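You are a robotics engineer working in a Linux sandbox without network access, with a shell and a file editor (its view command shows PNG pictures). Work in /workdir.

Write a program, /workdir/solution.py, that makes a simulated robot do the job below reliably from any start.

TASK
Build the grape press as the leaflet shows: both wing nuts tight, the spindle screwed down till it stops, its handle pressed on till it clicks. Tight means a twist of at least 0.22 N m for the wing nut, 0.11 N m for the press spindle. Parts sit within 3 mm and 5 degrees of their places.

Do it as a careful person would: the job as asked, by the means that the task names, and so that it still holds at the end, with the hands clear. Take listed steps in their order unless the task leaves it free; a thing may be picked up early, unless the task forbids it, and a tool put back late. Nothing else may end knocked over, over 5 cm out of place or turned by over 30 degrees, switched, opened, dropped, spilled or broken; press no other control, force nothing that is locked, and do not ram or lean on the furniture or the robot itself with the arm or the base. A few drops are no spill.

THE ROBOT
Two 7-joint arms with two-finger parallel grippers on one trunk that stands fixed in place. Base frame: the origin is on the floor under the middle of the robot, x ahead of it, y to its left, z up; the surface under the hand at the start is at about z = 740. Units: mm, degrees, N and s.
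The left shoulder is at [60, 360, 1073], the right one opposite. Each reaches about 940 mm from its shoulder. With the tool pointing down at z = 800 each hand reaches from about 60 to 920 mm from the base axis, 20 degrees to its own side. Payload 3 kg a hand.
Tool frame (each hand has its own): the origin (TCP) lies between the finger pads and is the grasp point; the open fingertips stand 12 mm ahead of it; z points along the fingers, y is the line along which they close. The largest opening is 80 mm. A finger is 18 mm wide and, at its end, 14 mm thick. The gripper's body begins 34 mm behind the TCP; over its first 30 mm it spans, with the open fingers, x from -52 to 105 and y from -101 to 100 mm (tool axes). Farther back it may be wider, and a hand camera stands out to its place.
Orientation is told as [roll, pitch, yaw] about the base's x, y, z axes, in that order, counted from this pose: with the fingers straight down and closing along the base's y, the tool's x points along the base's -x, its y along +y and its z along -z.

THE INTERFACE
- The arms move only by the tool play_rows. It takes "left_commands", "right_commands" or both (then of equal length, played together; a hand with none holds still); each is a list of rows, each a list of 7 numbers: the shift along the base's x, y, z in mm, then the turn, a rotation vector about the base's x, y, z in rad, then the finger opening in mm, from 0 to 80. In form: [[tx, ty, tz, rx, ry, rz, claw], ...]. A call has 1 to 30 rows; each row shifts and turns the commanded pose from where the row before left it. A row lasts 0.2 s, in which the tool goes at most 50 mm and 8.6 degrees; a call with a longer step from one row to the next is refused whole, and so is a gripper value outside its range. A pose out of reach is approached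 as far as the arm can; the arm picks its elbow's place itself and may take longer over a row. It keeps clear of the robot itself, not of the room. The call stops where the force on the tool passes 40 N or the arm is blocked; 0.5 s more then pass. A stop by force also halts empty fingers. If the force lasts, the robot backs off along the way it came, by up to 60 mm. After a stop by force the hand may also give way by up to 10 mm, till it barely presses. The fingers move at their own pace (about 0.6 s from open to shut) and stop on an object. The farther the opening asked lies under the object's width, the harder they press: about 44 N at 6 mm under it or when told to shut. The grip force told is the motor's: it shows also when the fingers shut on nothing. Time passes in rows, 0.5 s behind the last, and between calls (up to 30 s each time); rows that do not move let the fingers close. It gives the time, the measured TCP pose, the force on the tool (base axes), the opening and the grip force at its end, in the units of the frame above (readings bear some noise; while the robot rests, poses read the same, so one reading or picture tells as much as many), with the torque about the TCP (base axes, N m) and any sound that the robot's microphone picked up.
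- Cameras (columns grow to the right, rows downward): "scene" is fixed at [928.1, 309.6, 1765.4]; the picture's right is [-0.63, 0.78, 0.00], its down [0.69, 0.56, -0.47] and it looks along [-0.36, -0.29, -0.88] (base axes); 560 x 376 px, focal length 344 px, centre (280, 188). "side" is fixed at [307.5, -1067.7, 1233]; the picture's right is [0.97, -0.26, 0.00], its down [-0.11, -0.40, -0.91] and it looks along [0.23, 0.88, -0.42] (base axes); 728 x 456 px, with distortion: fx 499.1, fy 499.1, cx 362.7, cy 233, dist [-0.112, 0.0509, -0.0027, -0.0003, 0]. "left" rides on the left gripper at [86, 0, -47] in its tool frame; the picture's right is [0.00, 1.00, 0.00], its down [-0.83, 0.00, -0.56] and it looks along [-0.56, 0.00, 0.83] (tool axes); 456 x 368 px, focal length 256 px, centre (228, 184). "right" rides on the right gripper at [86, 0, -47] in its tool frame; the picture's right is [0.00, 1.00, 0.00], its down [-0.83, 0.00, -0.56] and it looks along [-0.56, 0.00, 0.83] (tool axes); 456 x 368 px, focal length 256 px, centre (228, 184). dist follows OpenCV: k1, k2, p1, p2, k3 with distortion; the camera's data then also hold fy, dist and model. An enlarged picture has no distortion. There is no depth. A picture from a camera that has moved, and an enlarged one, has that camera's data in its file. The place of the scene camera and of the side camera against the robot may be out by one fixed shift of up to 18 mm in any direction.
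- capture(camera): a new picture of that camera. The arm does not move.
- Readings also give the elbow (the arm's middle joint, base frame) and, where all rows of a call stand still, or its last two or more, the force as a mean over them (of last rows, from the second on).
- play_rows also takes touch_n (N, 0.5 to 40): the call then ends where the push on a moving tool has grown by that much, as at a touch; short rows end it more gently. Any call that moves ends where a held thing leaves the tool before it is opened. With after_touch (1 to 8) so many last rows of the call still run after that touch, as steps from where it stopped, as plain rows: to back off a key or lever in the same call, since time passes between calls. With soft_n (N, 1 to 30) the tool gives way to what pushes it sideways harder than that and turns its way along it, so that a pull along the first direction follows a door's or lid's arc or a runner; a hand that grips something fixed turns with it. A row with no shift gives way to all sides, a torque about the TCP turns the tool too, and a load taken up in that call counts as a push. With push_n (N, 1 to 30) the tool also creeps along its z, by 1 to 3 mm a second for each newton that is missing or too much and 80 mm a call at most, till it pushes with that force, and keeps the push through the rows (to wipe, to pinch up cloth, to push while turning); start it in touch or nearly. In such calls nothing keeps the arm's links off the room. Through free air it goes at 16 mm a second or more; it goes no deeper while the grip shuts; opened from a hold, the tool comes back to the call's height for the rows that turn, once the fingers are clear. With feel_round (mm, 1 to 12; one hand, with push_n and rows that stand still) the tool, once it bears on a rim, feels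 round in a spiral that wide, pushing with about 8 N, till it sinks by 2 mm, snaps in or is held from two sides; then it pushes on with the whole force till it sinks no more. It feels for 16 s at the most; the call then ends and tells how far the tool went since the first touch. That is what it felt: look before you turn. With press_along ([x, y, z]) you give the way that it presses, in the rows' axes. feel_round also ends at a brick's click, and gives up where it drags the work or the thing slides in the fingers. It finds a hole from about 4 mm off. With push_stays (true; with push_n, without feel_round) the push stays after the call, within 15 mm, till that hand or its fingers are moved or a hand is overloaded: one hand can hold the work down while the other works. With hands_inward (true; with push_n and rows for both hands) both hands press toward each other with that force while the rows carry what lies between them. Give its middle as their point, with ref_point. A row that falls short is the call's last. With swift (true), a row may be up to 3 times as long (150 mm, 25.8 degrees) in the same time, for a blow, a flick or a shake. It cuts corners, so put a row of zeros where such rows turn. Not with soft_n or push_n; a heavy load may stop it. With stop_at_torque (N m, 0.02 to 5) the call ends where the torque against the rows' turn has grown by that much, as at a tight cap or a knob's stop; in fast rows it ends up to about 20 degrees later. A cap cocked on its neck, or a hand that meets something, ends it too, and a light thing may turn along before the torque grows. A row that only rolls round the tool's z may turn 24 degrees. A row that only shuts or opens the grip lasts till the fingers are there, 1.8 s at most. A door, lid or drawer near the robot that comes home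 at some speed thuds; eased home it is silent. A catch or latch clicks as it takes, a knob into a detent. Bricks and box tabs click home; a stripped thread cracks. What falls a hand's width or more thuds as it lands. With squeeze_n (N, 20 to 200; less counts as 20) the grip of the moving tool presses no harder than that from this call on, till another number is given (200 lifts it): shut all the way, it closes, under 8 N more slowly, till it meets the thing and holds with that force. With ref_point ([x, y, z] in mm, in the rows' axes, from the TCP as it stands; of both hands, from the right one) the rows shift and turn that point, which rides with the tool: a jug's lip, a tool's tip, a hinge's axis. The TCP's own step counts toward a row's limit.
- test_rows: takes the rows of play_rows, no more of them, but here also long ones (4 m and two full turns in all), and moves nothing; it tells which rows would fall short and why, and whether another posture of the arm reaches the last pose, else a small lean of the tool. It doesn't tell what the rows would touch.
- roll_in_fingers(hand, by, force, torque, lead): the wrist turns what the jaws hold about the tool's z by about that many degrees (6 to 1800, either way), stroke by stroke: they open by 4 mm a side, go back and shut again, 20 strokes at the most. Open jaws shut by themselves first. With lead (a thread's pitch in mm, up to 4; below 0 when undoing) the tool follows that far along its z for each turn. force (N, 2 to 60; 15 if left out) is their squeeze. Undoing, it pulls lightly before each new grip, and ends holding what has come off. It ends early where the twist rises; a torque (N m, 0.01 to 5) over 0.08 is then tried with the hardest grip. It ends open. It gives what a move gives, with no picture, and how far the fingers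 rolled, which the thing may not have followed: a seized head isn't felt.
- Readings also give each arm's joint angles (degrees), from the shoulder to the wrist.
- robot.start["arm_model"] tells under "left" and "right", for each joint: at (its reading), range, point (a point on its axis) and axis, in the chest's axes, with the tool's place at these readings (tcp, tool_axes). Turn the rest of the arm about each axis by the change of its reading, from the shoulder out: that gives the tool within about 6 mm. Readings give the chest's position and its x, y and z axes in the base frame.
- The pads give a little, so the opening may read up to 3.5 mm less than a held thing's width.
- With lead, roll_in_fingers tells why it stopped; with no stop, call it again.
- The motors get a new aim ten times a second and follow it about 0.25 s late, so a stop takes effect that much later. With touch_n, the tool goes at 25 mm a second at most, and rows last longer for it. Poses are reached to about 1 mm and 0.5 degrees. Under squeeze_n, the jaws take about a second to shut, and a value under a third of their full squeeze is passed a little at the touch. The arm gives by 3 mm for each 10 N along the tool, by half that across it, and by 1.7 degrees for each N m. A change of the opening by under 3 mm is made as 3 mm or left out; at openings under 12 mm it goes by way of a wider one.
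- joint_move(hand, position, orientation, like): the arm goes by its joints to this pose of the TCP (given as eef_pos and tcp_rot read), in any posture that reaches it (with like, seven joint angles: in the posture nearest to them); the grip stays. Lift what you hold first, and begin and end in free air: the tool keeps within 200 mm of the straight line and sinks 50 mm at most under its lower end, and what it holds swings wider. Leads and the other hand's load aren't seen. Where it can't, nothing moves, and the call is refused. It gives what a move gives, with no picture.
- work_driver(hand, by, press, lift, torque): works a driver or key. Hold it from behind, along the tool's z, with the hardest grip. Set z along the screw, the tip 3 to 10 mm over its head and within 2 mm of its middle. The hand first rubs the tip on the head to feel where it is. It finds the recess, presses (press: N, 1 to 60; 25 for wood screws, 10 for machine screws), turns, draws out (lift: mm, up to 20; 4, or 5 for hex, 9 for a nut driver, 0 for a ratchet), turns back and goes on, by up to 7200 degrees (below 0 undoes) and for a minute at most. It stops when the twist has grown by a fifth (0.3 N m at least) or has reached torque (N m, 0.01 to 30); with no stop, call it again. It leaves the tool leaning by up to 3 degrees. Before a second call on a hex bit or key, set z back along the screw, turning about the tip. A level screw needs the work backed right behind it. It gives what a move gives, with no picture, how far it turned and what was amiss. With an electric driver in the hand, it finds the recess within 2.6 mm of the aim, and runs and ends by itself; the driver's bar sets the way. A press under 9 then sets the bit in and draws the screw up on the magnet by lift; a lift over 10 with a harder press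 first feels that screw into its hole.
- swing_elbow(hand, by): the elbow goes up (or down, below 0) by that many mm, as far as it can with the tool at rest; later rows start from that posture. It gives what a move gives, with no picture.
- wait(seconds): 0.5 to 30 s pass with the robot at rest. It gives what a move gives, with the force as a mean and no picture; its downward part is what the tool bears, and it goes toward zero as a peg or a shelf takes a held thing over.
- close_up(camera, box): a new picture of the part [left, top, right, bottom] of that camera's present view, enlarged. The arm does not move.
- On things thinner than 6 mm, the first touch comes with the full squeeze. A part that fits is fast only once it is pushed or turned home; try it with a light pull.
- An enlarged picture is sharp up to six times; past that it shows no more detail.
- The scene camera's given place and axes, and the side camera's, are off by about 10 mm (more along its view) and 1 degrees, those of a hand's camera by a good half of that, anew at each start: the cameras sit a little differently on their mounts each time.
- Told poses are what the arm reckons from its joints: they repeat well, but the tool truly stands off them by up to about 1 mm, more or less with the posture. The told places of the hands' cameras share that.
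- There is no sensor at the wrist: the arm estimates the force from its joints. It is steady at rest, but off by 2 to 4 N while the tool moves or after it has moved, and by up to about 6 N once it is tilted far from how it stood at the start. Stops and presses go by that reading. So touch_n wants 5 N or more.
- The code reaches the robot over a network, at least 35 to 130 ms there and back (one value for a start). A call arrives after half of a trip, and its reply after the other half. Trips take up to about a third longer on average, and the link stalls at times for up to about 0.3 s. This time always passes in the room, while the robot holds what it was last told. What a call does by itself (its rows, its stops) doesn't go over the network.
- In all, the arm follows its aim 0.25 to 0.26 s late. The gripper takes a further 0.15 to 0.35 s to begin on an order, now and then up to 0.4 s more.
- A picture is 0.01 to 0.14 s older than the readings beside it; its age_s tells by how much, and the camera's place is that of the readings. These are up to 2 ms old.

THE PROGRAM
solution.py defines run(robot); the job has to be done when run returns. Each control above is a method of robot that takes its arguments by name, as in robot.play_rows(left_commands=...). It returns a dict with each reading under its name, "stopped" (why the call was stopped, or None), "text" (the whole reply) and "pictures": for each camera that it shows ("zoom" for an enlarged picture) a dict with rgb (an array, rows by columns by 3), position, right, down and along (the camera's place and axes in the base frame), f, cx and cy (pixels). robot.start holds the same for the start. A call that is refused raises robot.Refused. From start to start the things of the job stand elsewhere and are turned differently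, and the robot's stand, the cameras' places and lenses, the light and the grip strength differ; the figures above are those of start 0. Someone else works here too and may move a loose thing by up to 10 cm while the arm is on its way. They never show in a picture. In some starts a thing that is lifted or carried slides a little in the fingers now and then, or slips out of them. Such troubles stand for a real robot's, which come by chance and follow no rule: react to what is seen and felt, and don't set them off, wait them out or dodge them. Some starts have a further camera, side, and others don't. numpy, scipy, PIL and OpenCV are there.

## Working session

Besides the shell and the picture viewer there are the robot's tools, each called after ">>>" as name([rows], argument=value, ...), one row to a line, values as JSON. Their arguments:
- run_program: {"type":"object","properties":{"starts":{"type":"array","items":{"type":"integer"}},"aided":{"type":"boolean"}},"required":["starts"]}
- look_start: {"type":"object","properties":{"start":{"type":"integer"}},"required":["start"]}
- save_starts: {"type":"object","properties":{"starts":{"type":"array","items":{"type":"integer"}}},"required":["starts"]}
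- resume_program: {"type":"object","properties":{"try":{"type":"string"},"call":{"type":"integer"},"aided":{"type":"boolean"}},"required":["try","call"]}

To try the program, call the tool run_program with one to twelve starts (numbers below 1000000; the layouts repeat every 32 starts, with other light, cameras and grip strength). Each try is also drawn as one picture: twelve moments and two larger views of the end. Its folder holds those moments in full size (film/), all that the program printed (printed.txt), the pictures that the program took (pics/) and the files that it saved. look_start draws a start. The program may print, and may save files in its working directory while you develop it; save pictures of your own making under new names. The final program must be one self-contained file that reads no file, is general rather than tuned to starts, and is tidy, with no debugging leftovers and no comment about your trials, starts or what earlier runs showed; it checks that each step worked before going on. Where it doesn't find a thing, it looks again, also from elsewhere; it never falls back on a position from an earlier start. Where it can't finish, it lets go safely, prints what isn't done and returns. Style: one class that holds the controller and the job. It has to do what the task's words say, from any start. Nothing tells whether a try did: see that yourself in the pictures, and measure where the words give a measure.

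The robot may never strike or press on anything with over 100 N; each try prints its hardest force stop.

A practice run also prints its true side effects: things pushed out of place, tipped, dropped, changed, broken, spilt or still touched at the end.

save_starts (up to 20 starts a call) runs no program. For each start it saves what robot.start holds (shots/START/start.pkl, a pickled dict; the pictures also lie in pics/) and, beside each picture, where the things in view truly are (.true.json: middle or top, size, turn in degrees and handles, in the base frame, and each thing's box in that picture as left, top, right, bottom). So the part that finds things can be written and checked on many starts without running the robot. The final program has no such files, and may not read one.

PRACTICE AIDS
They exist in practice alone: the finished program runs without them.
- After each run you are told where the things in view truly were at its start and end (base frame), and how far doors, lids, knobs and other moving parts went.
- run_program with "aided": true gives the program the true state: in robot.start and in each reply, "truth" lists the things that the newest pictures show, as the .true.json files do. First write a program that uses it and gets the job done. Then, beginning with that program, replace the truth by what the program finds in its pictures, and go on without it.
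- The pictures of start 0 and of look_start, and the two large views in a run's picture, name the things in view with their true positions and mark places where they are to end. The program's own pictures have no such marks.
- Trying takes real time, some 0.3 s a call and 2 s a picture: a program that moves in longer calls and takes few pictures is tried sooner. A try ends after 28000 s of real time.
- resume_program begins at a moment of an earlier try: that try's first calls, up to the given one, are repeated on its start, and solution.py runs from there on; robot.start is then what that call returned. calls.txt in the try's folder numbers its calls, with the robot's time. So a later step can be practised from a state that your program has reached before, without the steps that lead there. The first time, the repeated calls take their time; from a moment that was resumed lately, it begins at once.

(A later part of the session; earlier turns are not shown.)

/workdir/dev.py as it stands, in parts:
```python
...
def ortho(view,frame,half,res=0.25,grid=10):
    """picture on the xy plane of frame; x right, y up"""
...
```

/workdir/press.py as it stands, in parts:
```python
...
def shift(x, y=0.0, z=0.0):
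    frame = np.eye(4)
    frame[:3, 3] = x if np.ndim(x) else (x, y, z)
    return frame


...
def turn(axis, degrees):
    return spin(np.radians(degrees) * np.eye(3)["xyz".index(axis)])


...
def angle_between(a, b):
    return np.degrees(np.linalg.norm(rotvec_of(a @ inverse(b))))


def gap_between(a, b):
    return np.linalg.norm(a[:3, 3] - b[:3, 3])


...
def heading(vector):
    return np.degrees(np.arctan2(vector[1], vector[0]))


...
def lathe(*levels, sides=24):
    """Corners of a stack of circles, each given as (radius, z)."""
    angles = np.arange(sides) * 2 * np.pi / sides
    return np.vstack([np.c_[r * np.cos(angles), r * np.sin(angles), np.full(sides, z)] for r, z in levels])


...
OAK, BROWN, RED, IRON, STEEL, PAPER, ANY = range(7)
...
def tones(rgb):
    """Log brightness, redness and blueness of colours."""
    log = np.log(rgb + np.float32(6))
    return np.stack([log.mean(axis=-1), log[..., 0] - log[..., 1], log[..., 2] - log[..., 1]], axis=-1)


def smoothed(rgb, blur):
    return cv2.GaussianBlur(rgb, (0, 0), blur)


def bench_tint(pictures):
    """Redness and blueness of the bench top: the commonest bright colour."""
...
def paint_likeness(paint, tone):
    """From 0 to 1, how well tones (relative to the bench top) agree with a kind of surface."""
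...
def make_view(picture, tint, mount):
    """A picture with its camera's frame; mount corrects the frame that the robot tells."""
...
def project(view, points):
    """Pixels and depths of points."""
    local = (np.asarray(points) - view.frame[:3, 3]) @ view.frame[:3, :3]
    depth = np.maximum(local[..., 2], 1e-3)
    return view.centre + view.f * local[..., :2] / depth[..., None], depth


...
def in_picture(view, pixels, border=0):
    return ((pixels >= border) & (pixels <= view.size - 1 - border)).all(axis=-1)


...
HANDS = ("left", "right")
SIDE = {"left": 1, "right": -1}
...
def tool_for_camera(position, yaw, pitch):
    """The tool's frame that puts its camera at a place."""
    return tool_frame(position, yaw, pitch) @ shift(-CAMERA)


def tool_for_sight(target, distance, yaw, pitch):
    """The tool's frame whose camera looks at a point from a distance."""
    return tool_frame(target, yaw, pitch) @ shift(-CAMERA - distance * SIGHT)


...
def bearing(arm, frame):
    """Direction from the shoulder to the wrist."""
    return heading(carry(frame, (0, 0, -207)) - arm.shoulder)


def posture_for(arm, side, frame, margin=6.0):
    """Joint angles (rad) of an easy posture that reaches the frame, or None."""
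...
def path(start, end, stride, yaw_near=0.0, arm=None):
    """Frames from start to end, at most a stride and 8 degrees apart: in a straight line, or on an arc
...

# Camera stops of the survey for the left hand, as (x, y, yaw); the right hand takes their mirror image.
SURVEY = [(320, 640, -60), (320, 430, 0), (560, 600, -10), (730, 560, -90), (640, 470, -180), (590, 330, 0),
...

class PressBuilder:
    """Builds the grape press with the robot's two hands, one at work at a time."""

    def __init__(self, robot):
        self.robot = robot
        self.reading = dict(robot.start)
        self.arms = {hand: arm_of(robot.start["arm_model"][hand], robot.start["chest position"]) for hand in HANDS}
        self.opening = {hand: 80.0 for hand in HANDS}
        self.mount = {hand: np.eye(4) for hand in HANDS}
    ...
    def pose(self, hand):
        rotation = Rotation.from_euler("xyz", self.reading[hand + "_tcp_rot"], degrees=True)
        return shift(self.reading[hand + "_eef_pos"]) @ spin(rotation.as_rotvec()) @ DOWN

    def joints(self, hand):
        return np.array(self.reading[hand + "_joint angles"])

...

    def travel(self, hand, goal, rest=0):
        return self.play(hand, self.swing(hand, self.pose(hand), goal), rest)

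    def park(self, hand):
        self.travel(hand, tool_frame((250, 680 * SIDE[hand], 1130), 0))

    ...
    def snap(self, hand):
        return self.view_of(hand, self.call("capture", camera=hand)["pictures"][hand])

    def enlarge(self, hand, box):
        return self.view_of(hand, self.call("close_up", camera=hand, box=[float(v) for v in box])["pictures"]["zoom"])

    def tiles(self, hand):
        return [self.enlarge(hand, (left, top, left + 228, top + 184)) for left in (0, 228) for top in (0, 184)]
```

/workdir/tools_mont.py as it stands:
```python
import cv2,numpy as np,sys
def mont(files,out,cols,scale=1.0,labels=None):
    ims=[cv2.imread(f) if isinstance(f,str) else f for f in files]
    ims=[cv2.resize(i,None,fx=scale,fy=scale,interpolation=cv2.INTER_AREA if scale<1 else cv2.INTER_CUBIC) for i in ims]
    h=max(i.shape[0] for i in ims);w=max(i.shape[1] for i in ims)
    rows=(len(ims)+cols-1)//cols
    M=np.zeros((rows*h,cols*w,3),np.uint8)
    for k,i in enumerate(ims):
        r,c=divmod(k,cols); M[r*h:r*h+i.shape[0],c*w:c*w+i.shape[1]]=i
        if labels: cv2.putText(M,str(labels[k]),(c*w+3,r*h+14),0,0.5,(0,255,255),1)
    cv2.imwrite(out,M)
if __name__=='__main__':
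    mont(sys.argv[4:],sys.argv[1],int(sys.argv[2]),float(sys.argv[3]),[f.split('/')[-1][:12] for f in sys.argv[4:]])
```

>>> run_program(starts=[0,1,5])

```text
start 0: the program ran to its end; ended at 150 s after 192 calls; force stops 0; side effects: none; picture: runs/009_start0/film.png
truly, at the start (base frame, mm): oak stave middle [728.0, 267.0, 787.0], turned -107.0 degrees; oak stave middle [571.0, 333.0, 787.0], turned 1.0 degrees; oak stave middle [480.0, 23.0, 787.0], turned 68.0 degrees; oak stave middle [494.0, 317.0, 787.0], turned 36.0 degrees; oak stave middle [449.0, 110.0, 787.0], turned 80.0 degrees; oak stave middle [773.0, 99.0, 787.0], turned -43.0 degrees; oak stave middle [422.0, 19.0, 787.0], turned -101.0 degrees; oak stave middle [698.0, 87.0, 787.0], turned 23.0 degrees; wooden ram middle [747.0, 177.0, 781.0], turned -173.0 degrees; iron hoop middle [824.0, -228.0, 748.0], turned 42.0 degrees; spacer sleeve middle [779.0, -16.0, 758.0], turned -32.0 degrees; spacer sleeve middle [656.0, -245.0, 758.0], turned -83.0 degrees; oak crossbeam middle [448.0, -314.0, 752.0], turned -82.0 degrees; wing nut middle [476.0, -146.0, 750.0], turned -31.0 degrees; wing nut middle [602.0, -250.0, 750.0], turned 140.0 degrees; press spindle middle [492.0, -366.0, 760.0], turned -56.0 degrees
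truly, at the end (base frame, mm): oak stave middle [728.0, 267.0, 787.0], turned -107.0 degrees; oak stave middle [571.0, 333.0, 787.0], turned 1.0 degrees; oak stave middle [480.0, 23.0, 787.0], turned 68.0 degrees; oak stave middle [494.0, 317.0, 787.0], turned 36.0 degrees; oak stave middle [449.0, 110.0, 787.0], turned 80.0 degrees; oak stave middle [773.0, 99.0, 787.0], turned -43.0 degrees; oak stave middle [422.0, 19.0, 787.0], turned -101.0 degrees; oak stave middle [698.0, 87.0, 787.0], turned 23.0 degrees; wooden ram middle [747.0, 177.0, 781.0], turned -173.0 degrees; iron hoop middle [824.0, -228.0, 748.0], turned 42.0 degrees; spacer sleeve middle [779.0, -16.0, 758.0], turned -32.0 degrees; spacer sleeve middle [656.0, -245.0, 758.0], turned -83.0 degrees; oak crossbeam middle [448.0, -314.0, 752.0], turned -82.0 degrees; wing nut middle [476.0, -146.0, 750.0], turned -31.0 degrees; wing nut middle [602.0, -250.0, 750.0], turned 140.0 degrees; press spindle middle [492.0, -366.0, 760.0], turned -56.0 degrees
base [640. -90. 797.] 0.5140403864830944
clock 150.4 real 126.31182098388672 20:44:38

start 1: the program ran to its end; ended at 149 s after 191 calls; force stops 0; side effects: none; picture: runs/009_start1/film.png
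truly, at the start (base frame, mm): oak stave middle [373.0, 464.0, 787.0], turned -115.0 degrees; oak stave middle [568.0, 508.0, 787.0], turned 146.0 degrees; oak stave middle [660.0, 223.0, 787.0], turned -171.0 degrees; oak stave middle [364.0, 143.0, 787.0], turned -106.0 degrees; oak stave middle [482.0, 227.0, 791.0], turned 103.0 degrees; oak stave middle [659.0, 420.0, 787.0], turned 120.0 degrees; oak stave middle [411.0, 205.0, 787.0], turned 154.0 degrees; oak stave middle [511.0, 544.0, 787.0], turned -3.0 degrees; wooden ram middle [673.0, 293.0, 781.0], turned -4.0 degrees; iron hoop middle [759.0, 3.0, 748.0], turned -162.0 degrees; spacer sleeve middle [578.0, -59.0, 758.0], turned 116.0 degrees; spacer sleeve middle [776.0, -311.0, 758.0], turned -172.0 degrees; oak crossbeam middle [357.0, -155.0, 752.0], turned -86.0 degrees; wing nut middle [394.0, 52.0, 750.0], turned -150.0 degrees; wing nut middle [368.0, -1.0, 750.0], turned -14.0 degrees; press spindle middle [485.0, -338.0, 751.0], turned 130.0 degrees
truly, at the end (base frame, mm): oak stave middle [373.0, 464.0, 787.0], turned -115.0 degrees; oak stave middle [568.0, 508.0, 787.0], turned 146.0 degrees; oak stave middle [660.0, 223.0, 787.0], turned -171.0 degrees; oak stave middle [364.0, 143.0, 787.0], turned -106.0 degrees; oak stave middle [482.0, 227.0, 791.0], turned 103.0 degrees; oak stave middle [659.0, 420.0, 787.0], turned 120.0 degrees; oak stave middle [411.0, 205.0, 787.0], turned 154.0 degrees; oak stave middle [511.0, 544.0, 787.0], turned -3.0 degrees; wooden ram middle [673.0, 293.0, 781.0], turned -4.0 degrees; iron hoop middle [759.0, 3.0, 748.0], turned -162.0 degrees; spacer sleeve middle [578.0, -59.0, 758.0], turned 116.0 degrees; spacer sleeve middle [776.0, -311.0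, 758.0], turned -172.0 degrees; oak crossbeam middle [357.0, -155.0, 752.0], turned -86.0 degrees; wing nut middle [394.0, 52.0, 750.0], turned -150.0 degrees; wing nut middle [368.0, -1.0, 750.0], turned -14.0 degrees; press spindle middle [485.0, -338.0, 751.0], turned 130.0 degrees
base [536. 102. 797.] 0.7199629369105756
clock 148.5 real 124.01309967041016 20:44:36

start 5: the program ran to its end; ended at 166 s after 192 calls; force stops 0; side effects: none; picture: runs/009_start5/film.png
truly, at the start (base frame, mm): oak stave middle [851.0, 193.0, 787.0], turned 19.0 degrees; oak stave middle [488.0, 277.0, 787.0], turned -154.0 degrees; oak stave middle [507.0, 132.0, 787.0], turned 25.0 degrees; oak stave middle [598.0, 2.0, 787.0], turned -111.0 degrees; oak stave middle [501.0, 167.0, 787.0], turned 2.0 degrees; oak stave middle [647.0, 380.0, 787.0], turned -97.0 degrees; oak stave middle [540.0, 351.0, 787.0], turned -87.0 degrees; oak stave middle [712.0, 231.0, 787.0], turned 51.0 degrees; wooden ram middle [798.0, 281.0, 781.0], turned -105.0 degrees; iron hoop middle [689.0, -271.0, 748.0], turned 30.0 degrees; spacer sleeve middle [511.0, -156.0, 758.0], turned -172.0 degrees; spacer sleeve middle [936.0, -366.0, 758.0], turned -170.0 degrees; oak crossbeam middle [512.0, -320.0, 752.0], turned -90.0 degrees; wing nut middle [881.0, -121.0, 750.0], turned -57.0 degrees; wing nut middle [538.0, -67.0, 750.0], turned 31.0 degrees; press spindle middle [605.0, -322.0, 751.0], turned -63.0 degrees
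truly, at the end (base frame, mm): oak stave middle [851.0, 193.0, 787.0], turned 19.0 degrees; oak stave middle [488.0, 277.0, 787.0], turned -154.0 degrees; oak stave middle [507.0, 132.0, 787.0], turned 25.0 degrees; oak stave middle [598.0, 2.0, 787.0], turned -111.0 degrees; oak stave middle [501.0, 167.0, 787.0], turned 2.0 degrees; oak stave middle [647.0, 380.0, 787.0], turned -97.0 degrees; oak stave middle [540.0, 351.0, 787.0], turned -87.0 degrees; oak stave middle [712.0, 231.0, 787.0], turned 51.0 degrees; wooden ram middle [798.0, 281.0, 781.0], turned -105.0 degrees; iron hoop middle [689.0, -271.0, 748.0], turned 30.0 degrees; spacer sleeve middle [511.0, -156.0, 758.0], turned -172.0 degrees; spacer sleeve middle [936.0, -366.0, 758.0], turned -170.0 degrees; oak crossbeam middle [512.0, -320.0, 752.0], turned -90.0 degrees; wing nut middle [881.0, -121.0, 750.0], turned -57.0 degrees; wing nut middle [538.0, -67.0, 750.0], turned 31.0 degrees; press spindle middle [605.0, -322.0, 751.0], turned -63.0 degrees
base [692. -54. 797.] 0.727018695977614
clock 166.2 real 133.41081953048706 20:44:44
```

```bash
cd /workdir; cat runs/009_start5/log.txt | cut -c1-120; ls -la data; cat > tmp/v1.py <<'E'
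import sys; sys.path.insert(0,'/workdir')
from dev import *
S=pickle.load(open(f'/workdir/data/survey{sys.argv[1]}.pkl','rb'))
mont([v[0].rgb[...,::-1] for v in S['stops']+S['calib']],'/workdir/tmp/m.png',6,0.66,list(range(36)))
E
python tmp/v1.py 5
```

```text
left [ 356.  578. 1069.] miss 0.4 0.1 [ -7.4 -34.4 -20.8 150.  -28.   66.7 -72.4] 6.3
left [ 392.  430. 1069.] miss 0.3 0.3 [ -7.5 -28.3  -2.8 145.1  -3.6  77.   -8.7] 9.7
left [ 631.  587. 1069.] miss 0.6 0.2 [-12.2  19.8  -8.7  90.5  -4.3  82.2 -29.5] 12.9
left [ 730.  488. 1069.] miss 0.4 0.1 [ -9.9  22.9   3.1  88.5 -16.3  67.7 -91.1] 16.9
left [ 568.  470. 1069.] miss 1.3 0.2 [ -17.5  -10.9    4.4  135.3    5.8   42.1 -197. ] 21.1
left [ 662.  330. 1069.] miss 0.2 0.4 [-4.2 18.5  8.  92.1 -1.8 83.3  4.2] 27.5
left [ 720.  148. 1069.] miss 0.7 0.4 [  5.3  32.4  22.6  74.5 -25.1  82.4 -59.5] 31.8
left [ 568.  130. 1069.] miss 0.9 0.4 [  -9.3   -4.8   34.3  127.4   -4.6   44.  -152.2] 36.0
left [ 652.   50. 1069.] miss 0.7 0.5 [11.  32.7 21.2 72.7 -4.7 88.5 30.8] 42.4
left [ 756.  102. 1069.] miss 0.3 0.4 [10.  41.8 11.5 58.2  6.4 83.1 78. ] 45.8
left [ 355.  158. 1069.] miss 0.4 0.1 [ 11.3 -36.7  15.7 152.9  25.9  64.2  82.4] 49.6
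left [ 392.  110. 1069.] miss 0.3 0.3 [ 20.6 -15.8  12.2 134.   11.1  74.   27.6] 53.2
left [ 300.  188. 1069.] miss 0.9 0.4 [ 36.2 -41.    5.5 155.   -7.6  75.  -47.2] 57.5
left [ 660. -102. 1038.] miss 1.4 0.2 [30.8 42.7  7.2 60.7  5.2 76.3 91.6] 63.5
left [ 704.  -56. 1005.] miss 47.0 43.9 [29.7 58.   9.6 34.5  2.  95.  69.8] 65.2
left [ 671.   48. 1032.] miss 0.5 0.4 [  8.5  27.9  23.1  87.9 -11.9  66.4 -44.3] 69.8
left [ 681.  -61. 1005.] miss 0.7 0.5 [ 21.5  38.5  24.1  78.2 -43.   64.7 -89.6] 73.3
left [ 758.  -97. 1032.] miss 22.6 15.0 [  26.4   65.5   31.6   26.5  -34.1   85.9 -158.9] 76.2
right [ 356. -578. 1069.] miss 0.8 0.4 [ -1.7 -35.3 -25.8 149.4 -30.7  68.5 -69.9] 88.0
right [ 392. -430. 1069.] miss 0.7 0.4 [ -2.1 -28.3  -7.4 144.9  -6.   77.3  -6.4] 91.4
right [ 631. -587. 1069.] miss 0.7 0.3 [ -7.7  19.9 -14.2  90.8  -2.2  81.9 -30.7] 94.7
right [ 730. -488. 1069.] miss 0.5 0.2 [ -5.8  22.9  -1.9  88.5 -14.2  67.3 -92.2] 98.6
right [ 568. -470. 1069.] miss 0.2 0.1 [-1.280e+01 -1.070e+01 -1.000e-01  1.353e+02  4.500e+00  4.190e+01
 -1.958e+02] 102.8
right [ 662. -330. 1069.] miss 0.4 0.1 [-0.7 18.6  3.9 91.6 -0.6 83.8  3.3] 109.2
right [ 720. -148. 1069.] miss 0.3 0.3 [  9.2  31.5  16.8  74.9 -21.5  81.6 -61.3] 113.4
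right [ 568. -130. 1069.] miss 0.4 0.3 [  -2.3   -4.4   27.5  127.4   -5.3   43.9 -151.5] 117.6
right [ 652.  -50. 1069.] miss 0.5 0.2 [15.8 31.9 14.1 72.5 -1.  88.8 28.9] 124.0
right [ 756. -102. 1069.] miss 0.6 0.5 [13.6 41.7  5.3 57.7 10.6 83.6 76.3] 127.5
right [ 355. -158. 1069.] miss 1.1 0.4 [ 16.5 -36.   11.2 153.3  22.9  62.7  84.8] 131.2
right [ 392. -110. 1069.] miss 1.0 0.5 [ 26.1 -15.7   7.1 133.9   9.7  74.1  29.3] 135.0
right [ 300. -188. 1069.] miss 0.4 0.3 [ 41.6 -40.9   0.3 155.  -10.3  75.5 -44.9] 139.2
right [ 667.   -2. 1038.] miss 0.6 0.2 [27.6 29.4  0.7 82.4 10.5 68.  88.4] 145.2
right [ 705.  -54. 1005.] miss 7.4 7.2 [ 20.4  60.8   8.1  30.7   2.9 109.1  32.2] 148.0
right [ 658. -153. 1032.] miss 0.6 0.4 [  4.1  17.1  16.8 102.4  -5.8  61.5 -48.1] 151.8
right [ 682.  -46. 1005.] miss 0.6 0.2 [ 14.8  27.3  19.9  94.8 -39.6  57.6 -87.5] 155.3
right [ 763.  -20. 1032.] miss 0.8 0.3 [   6.8   49.6   34.6   57.4  -27.1   74.8 -169.3] 158.7
total 221576
drwxr-xr-x  2 agent agent     4096 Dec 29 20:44 .
drwxr-xr-x 10 agent agent     4096 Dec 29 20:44 ..
-rw-r--r--  1 agent agent 75625045 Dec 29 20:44 survey0.pkl
-rw-r--r--  1 agent agent 75625046 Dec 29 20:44 survey1.pkl
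-rw-r--r--  1 agent agent 75625046 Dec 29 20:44 survey5.pkl
```

View /workdir/tmp/m.png

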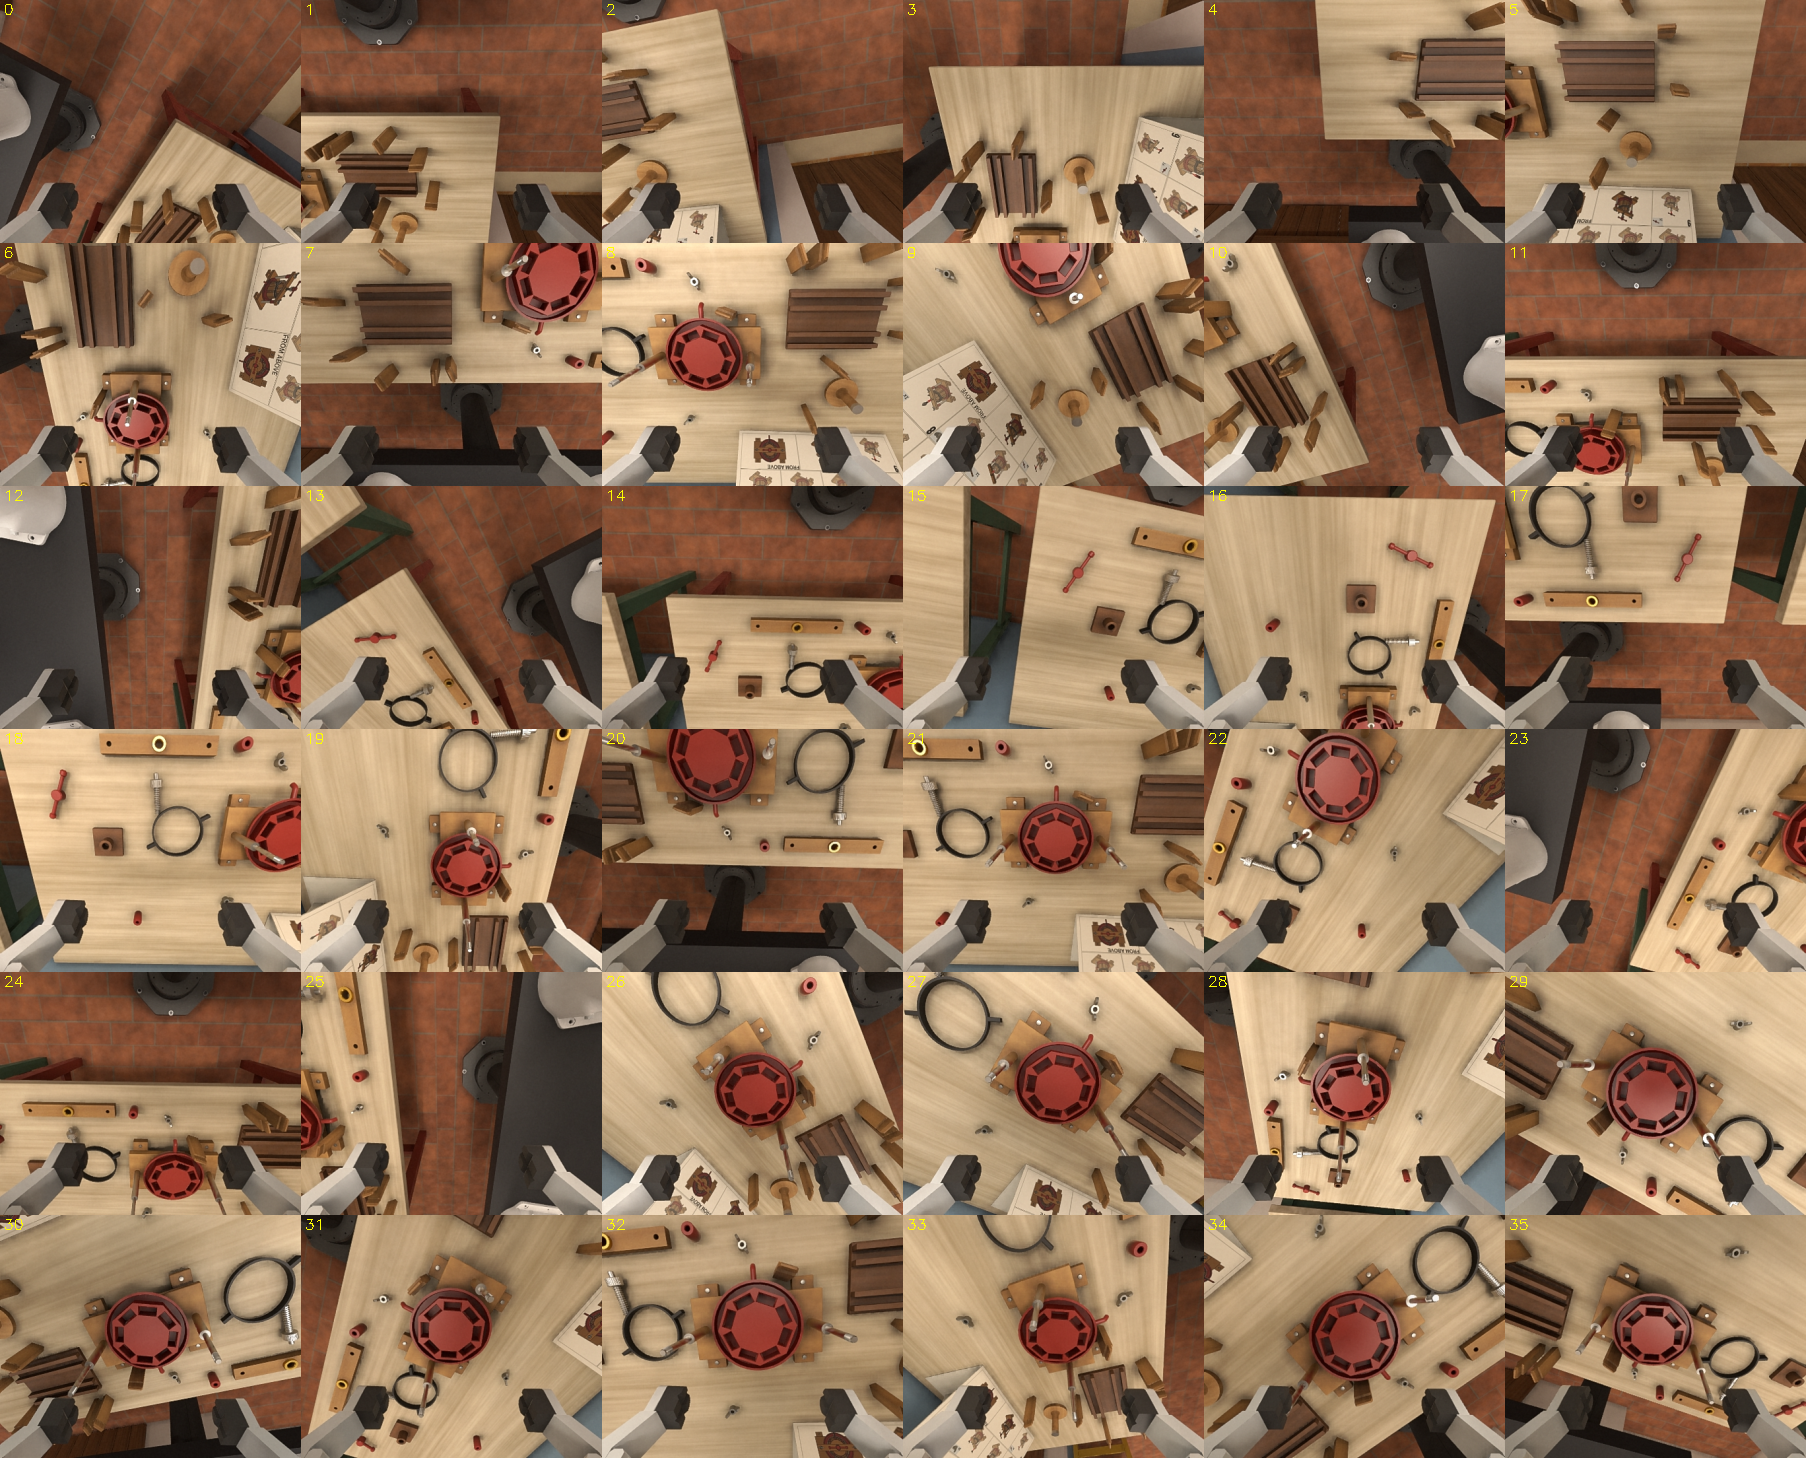

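```bash
cd /workdir; cat > tmp/rel.py <<'E'
import sys; sys.path.insert(0,'/workdir')
from dev import *
from press import *
import json
R=[];ims=[]
for n in range(32):
    s=pickle.load(open(f'shots/{n}/start.pkl','rb'))
    tint=bench_tint([s['pictures']['scene']])
    X,Y=np.meshgrid(np.arange(250,850,4.),np.arange(-350,450,4.)); Pt=np.dstack([X,Y,0*X+797]); tot=0*X
    for c in('scene','left','right'):
        v=make_view(s['pictures'][c],tint,np.eye(4)); uv,_=project(v,Pt); ok=in_picture(v,uv)
        red=paint_likeness(RED,tones(smoothed(v.rgb,1))-v.bench).astype(np.float32)
        r=np.hypot(*np.mgrid[-28:29,-28:29]); k=(r<19)/(r<19).sum()-((r>22)&(r<28))/((r>22)&(r<28)).sum()
        tot+=np.maximum(cv2.filter2D(ok*cv2.remap(red,uv.astype(np.float32),None,1),-1,k),0)
    B=Pt.reshape(-1,3)[np.argmax(tot)]
    T={}
    for c in('scene','left','right','side'):
        f=f'shots/{n}/pics/000_{c}.true.json'
        if os.path.exists(f):
            for t in json.load(open(f))['things']: T[tuple(t['centre'])]=t
    P_=np.array(list(T))[:,:2]-B[:2]
    print(n,B[:2],'%.2f'%tot.max(),len(T),P_.min(0),P_.max(0))
    v=make_view(s['pictures']['scene'],tint,np.eye(4))
    ims.append(ortho(v,shift(B[0],B[1],740)@turn('z',-90),(900,550),res=6,grid=200))
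mont(ims,'tmp/m.png',6,1,list(range(32)))
E
OMP_NUM_THREADS=1 python tmp/rel.py
```

```text
0 [630. -98.] 2.35 16 [-208. -268.] [194. 431.]
1 [546.  94.] 1.93 16 [-189. -432.] [230. 450.]
2 [630.  98.] 2.59 16 [-188. -348.] [204. 409.]
3 [678.  50.] 2.33 16 [-192. -435.] [139. 444.]
4 [646. 106.] 2.04 16 [-216. -372.] [152. 398.]
5 [678. -46.] 2.61 16 [-190. -320.] [258. 426.]
6 [442.  26.] 1.54 16 [-230. -418.] [202. 378.]
7 [534.  98.] 2.12 16 [-193. -457.] [152. 432.]
8 [ 534. -102.] 1.83 16 [-197. -464.] [220. 432.]
9 [638.  -6.] 2.22 16 [-208. -300.] [175. 430.]
10 [546.  -2.] 1.91 16 [-206. -411.] [174. 443.]
11 [486.  54.] 2.12 16 [-160. -404.] [147. 424.]
12 [ 574. -154.] 2.40 16 [-192. -462.] [189. 444.]
13 [ 542. -110.] 1.07 16 [-179. -460.] [234. 441.]
14 [586.  42.] 2.19 16 [-222. -447.] [153. 457.]
15 [ 530. -106.] 2.05 16 [-224. -418.] [272. 434.]
16 [638.   6.] 2.56 16 [-217. -467.] [219. 421.]
17 [442.  78.] 1.75 16 [-218. -503.] [160. 357.]
18 [ 542. -106.] 1.73 16 [-227. -293.] [153. 457.]
19 [450.  58.] 0.87 16 [-189. -384.] [271. 323.]
20 [630.   2.] 2.34 16 [-196. -444.] [225. 404.]
21 [578. 158.] 2.12 16 [-200. -383.] [177. 347.]
22 [634.  98.] 2.90 16 [-204. -320.] [222. 442.]
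23 [630. 154.] 2.26 16 [-164. -394.] [168. 441.]
24 [538. -10.] 2.66 16 [-189. -307.] [290. 407.]
25 [582.  38.] 2.56 16 [-215. -387.] [250. 350.]
26 [582. -54.] 2.29 16 [-218. -432.] [242. 430.]
27 [582. 106.] 2.04 16 [-213. -441.] [187. 392.]
28 [638.  -6.] 2.61 16 [-219. -457.] [183. 433.]
29 [638. 146.] 1.48 16 [-209. -389.] [196. 431.]
30 [638.   2.] 2.35 16 [-191. -485.] [157. 432.]
31 [546. -94.] 2.64 16 [-235. -242.] [143. 396.]
```

View /workdir/tmp/m.png

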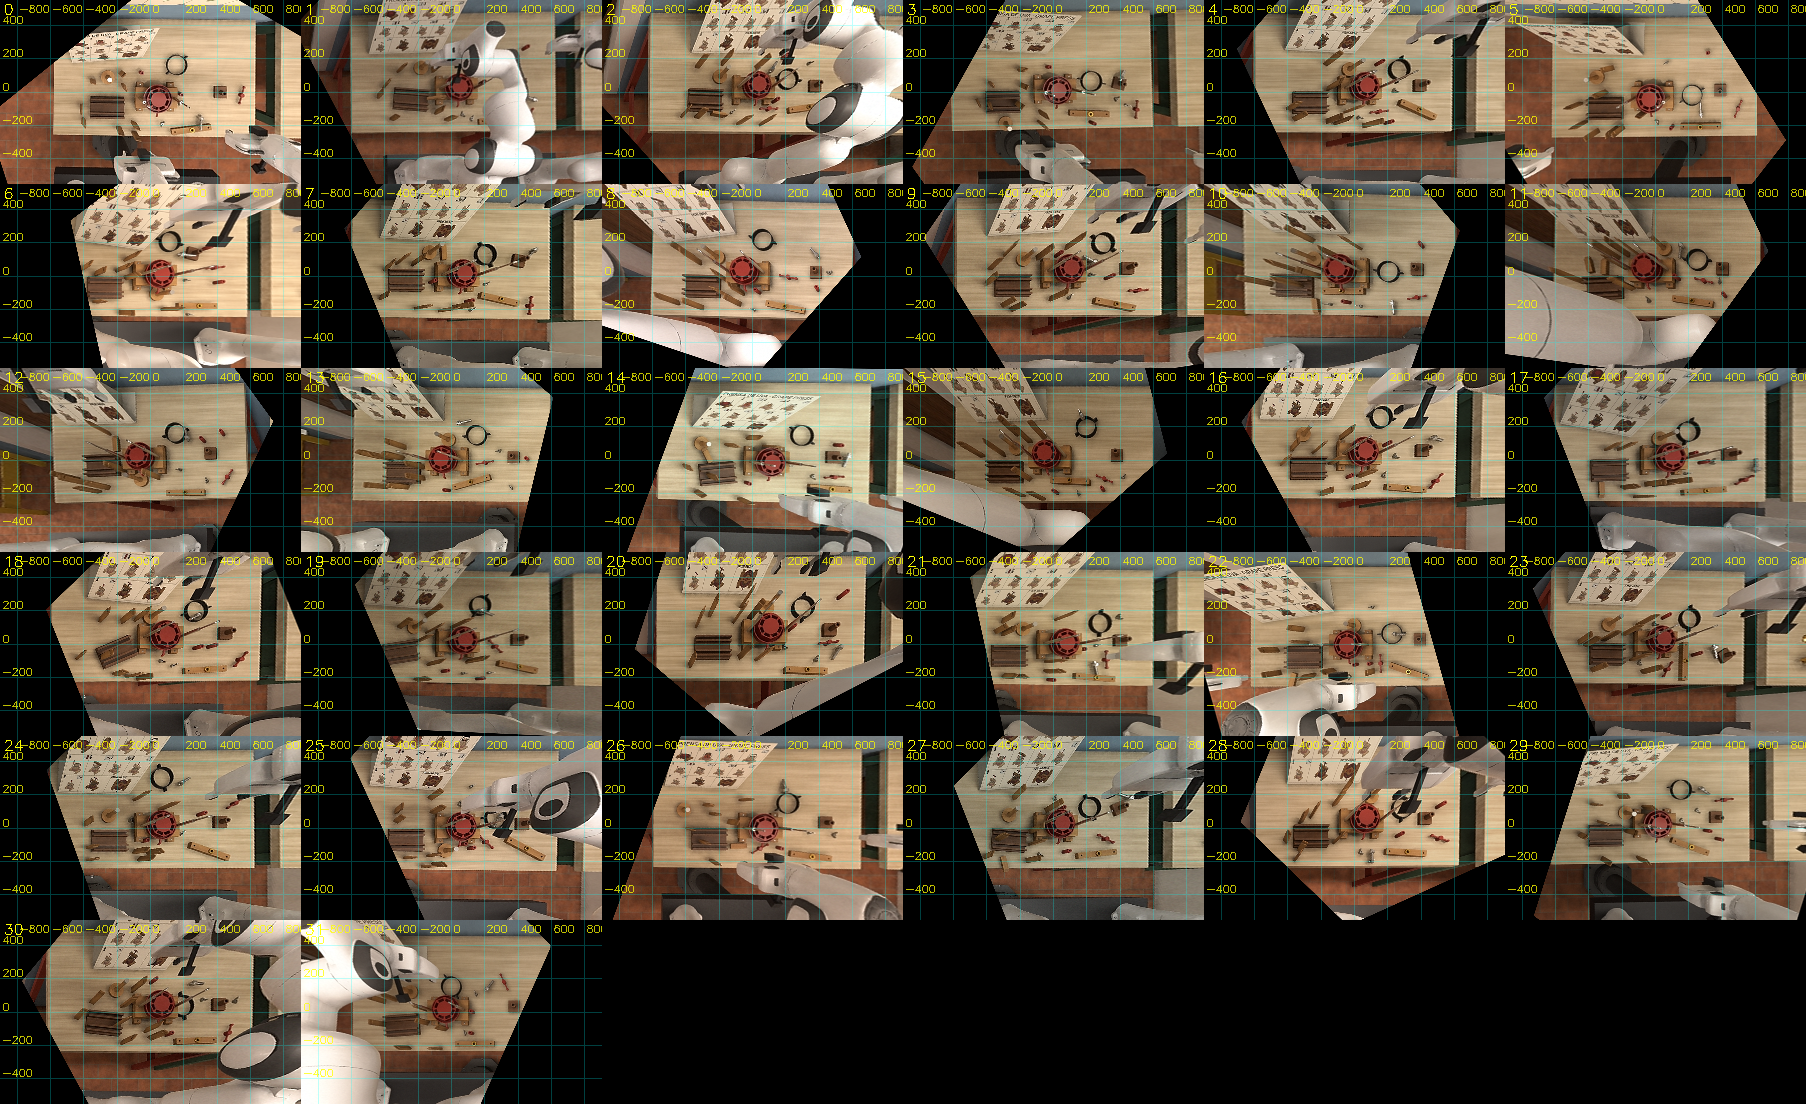

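```bash
cd /workdir; python - <<'E'
s=open('src/g_robot.py').read()
i=s.index('# Camera stops'); j=s.index('class PressBuilder')
s=s[:i]+'''# Camera stops of the survey as (x, y, yaw) from the press base, for the left hand and mirrored for the right.
SURVEY = [(-250, 490, -40), (-250, 260, 0), (-60, 350, 0), (-10, 540, -90), (170, 440, -140), (130, 230, -175),
          (120, 260, -70), (30, 130, 55), (-220, 60, 50), (-150, 230, -80)]
# Views of the base that calibrate a camera: the hand's yaw from the arm's direction, its pitch and the distance.
CALIBRATION = [(-180, 5, 330), (-115, 25, 290), (-45, 0, 340), (25, 15, 300), (90, 10, 330)]


'''+s[j:]
s=s.replace('''    def travel(self''','''    def within_reach(self, hand, frame):
        """The frame, moved toward or away from the shoulder as far as the arm needs."""
        outward = turn("z", bearing(self.arms[hand], frame))[:3, 0]
        moved = (shift(outward * step) @ frame for step in sorted(range(-400, 201, 20), key=abs))
        return next((near for near in moved if posture_for(self.arms[hand], SIDE[hand], near, 12) is not None), None)

    def travel(self''')
s+='''
    def zoom_on(self, view, points, border=6):
        """An enlarged picture of the part of a view that holds the points."""
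        pixels = np.clip(project(view, points)[0], 0, view.size)
        low, high = pixels.min(0) - border, pixels.max(0) + border
        size = view.size * np.clip(((high - low) / view.size).max(), 1 / 5, 1)
        corner = np.clip((low + high - size) / 2, 0, view.size - size)
        return view if size[0] > 0.85 * view.size[0] else self.enlarge(view.hand, (*corner, *(corner + size)))
'''
open('src/g_robot.py','w').write(s)
E
cat > solution.py <<'E'
import sys,os,time; sys.path.insert(0,'/workdir')
os.environ['OMP_NUM_THREADS']='1'
from press import *
import pickle
def run(robot):
    t0=time.time()
    j=PressBuilder(robot); S={'start':{k:v for k,v in robot.start.items() if k!='pictures'},'stops':[],'calib':[],'first':[]}
    n=int(os.getcwd().split('start')[-1].split('/')[0])
    def note(h,goal):
        print(h,np.round(goal[:3,3]),'miss %.1f %.1f'%(gap_between(goal,j.pose(h)),angle_between(goal,j.pose(h))),j.joints(h).tolist(),j.reading['clock'],file=log)
        if gap_between(goal,j.pose(h))>3: print('miss',h,goal[:3,3])
    log=open('log.txt','w')
    j.park('right')
    j.travel('left',tool_for_camera((500,40,1250),0,22),2)
    v=j.snap('left'); S['first']=v
    X,Y=np.meshgrid(np.arange(250,850,4.),np.arange(-350,450,4.)); Pt=np.dstack([X,Y,0*X+797])
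    uv,_=project(v,Pt); ok=in_picture(v,uv)
    red=paint_likeness(RED,tones(smoothed(v.rgb,1))-np.r_[v.bench[0],bench_tint([dict(rgb=v.rgb)])]).astype(np.float32)
    r=np.hypot(*np.mgrid[-28:29,-28:29]); k=(r<19)/(r<19).sum()-((r>22)&(r<28))/((r>22)&(r<28)).sum()
    sc=cv2.filter2D(ok*cv2.remap(red,uv.astype(np.float32),None,1),-1,k); B=Pt.reshape(-1,3)[np.argmax(sc)]; print('base',B,sc.max())
    S['B']=B
    for h in HANDS:
        s=SIDE[h]
        def survey():
          for x,y,yaw in (SURVEY if h=='right' else SURVEY[::-1]):
            goal=j.within_reach(h,tool_for_camera((B[0]+x,B[1]+s*y,1135),s*yaw,14))
            if goal is None: print('none',h,x,y,yaw); continue
            r=j.travel(h,goal,2); note(h,goal)
            if r: print('stopped',r)
            S['stops'].append([j.snap(h)]+j.tiles(h))
        def calib():
          az=s*heading(B-j.arms[h].shoulder)
          for yaw,pitch,dist in (CALIBRATION if h=='right' else CALIBRATION[::-1]):
            goal=tool_for_sight(B,dist,s*(az+yaw),pitch)
            goal[2,3]=max(goal[2,3],1030)
            goal=j.within_reach(h,goal)
            if goal is None: print('none',h,yaw); continue
            r=j.travel(h,goal,3); note(h,goal)
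            if r: print('stopped',r)
            v=j.snap(h)
            S['calib'].append([v,j.zoom_on(v,B+lathe((85,0)))])
        for f in ((calib,survey) if h=='left' else (survey,calib)): f()
        j.park(h)
    pickle.dump(S,open(f'/workdir/data/survey{n}.pkl','wb'))
    print('clock',j.reading['clock'],'real',round(time.time()-t0),time.strftime('%T'))
E
python -c "import dev"
```

```text
(no output)
```

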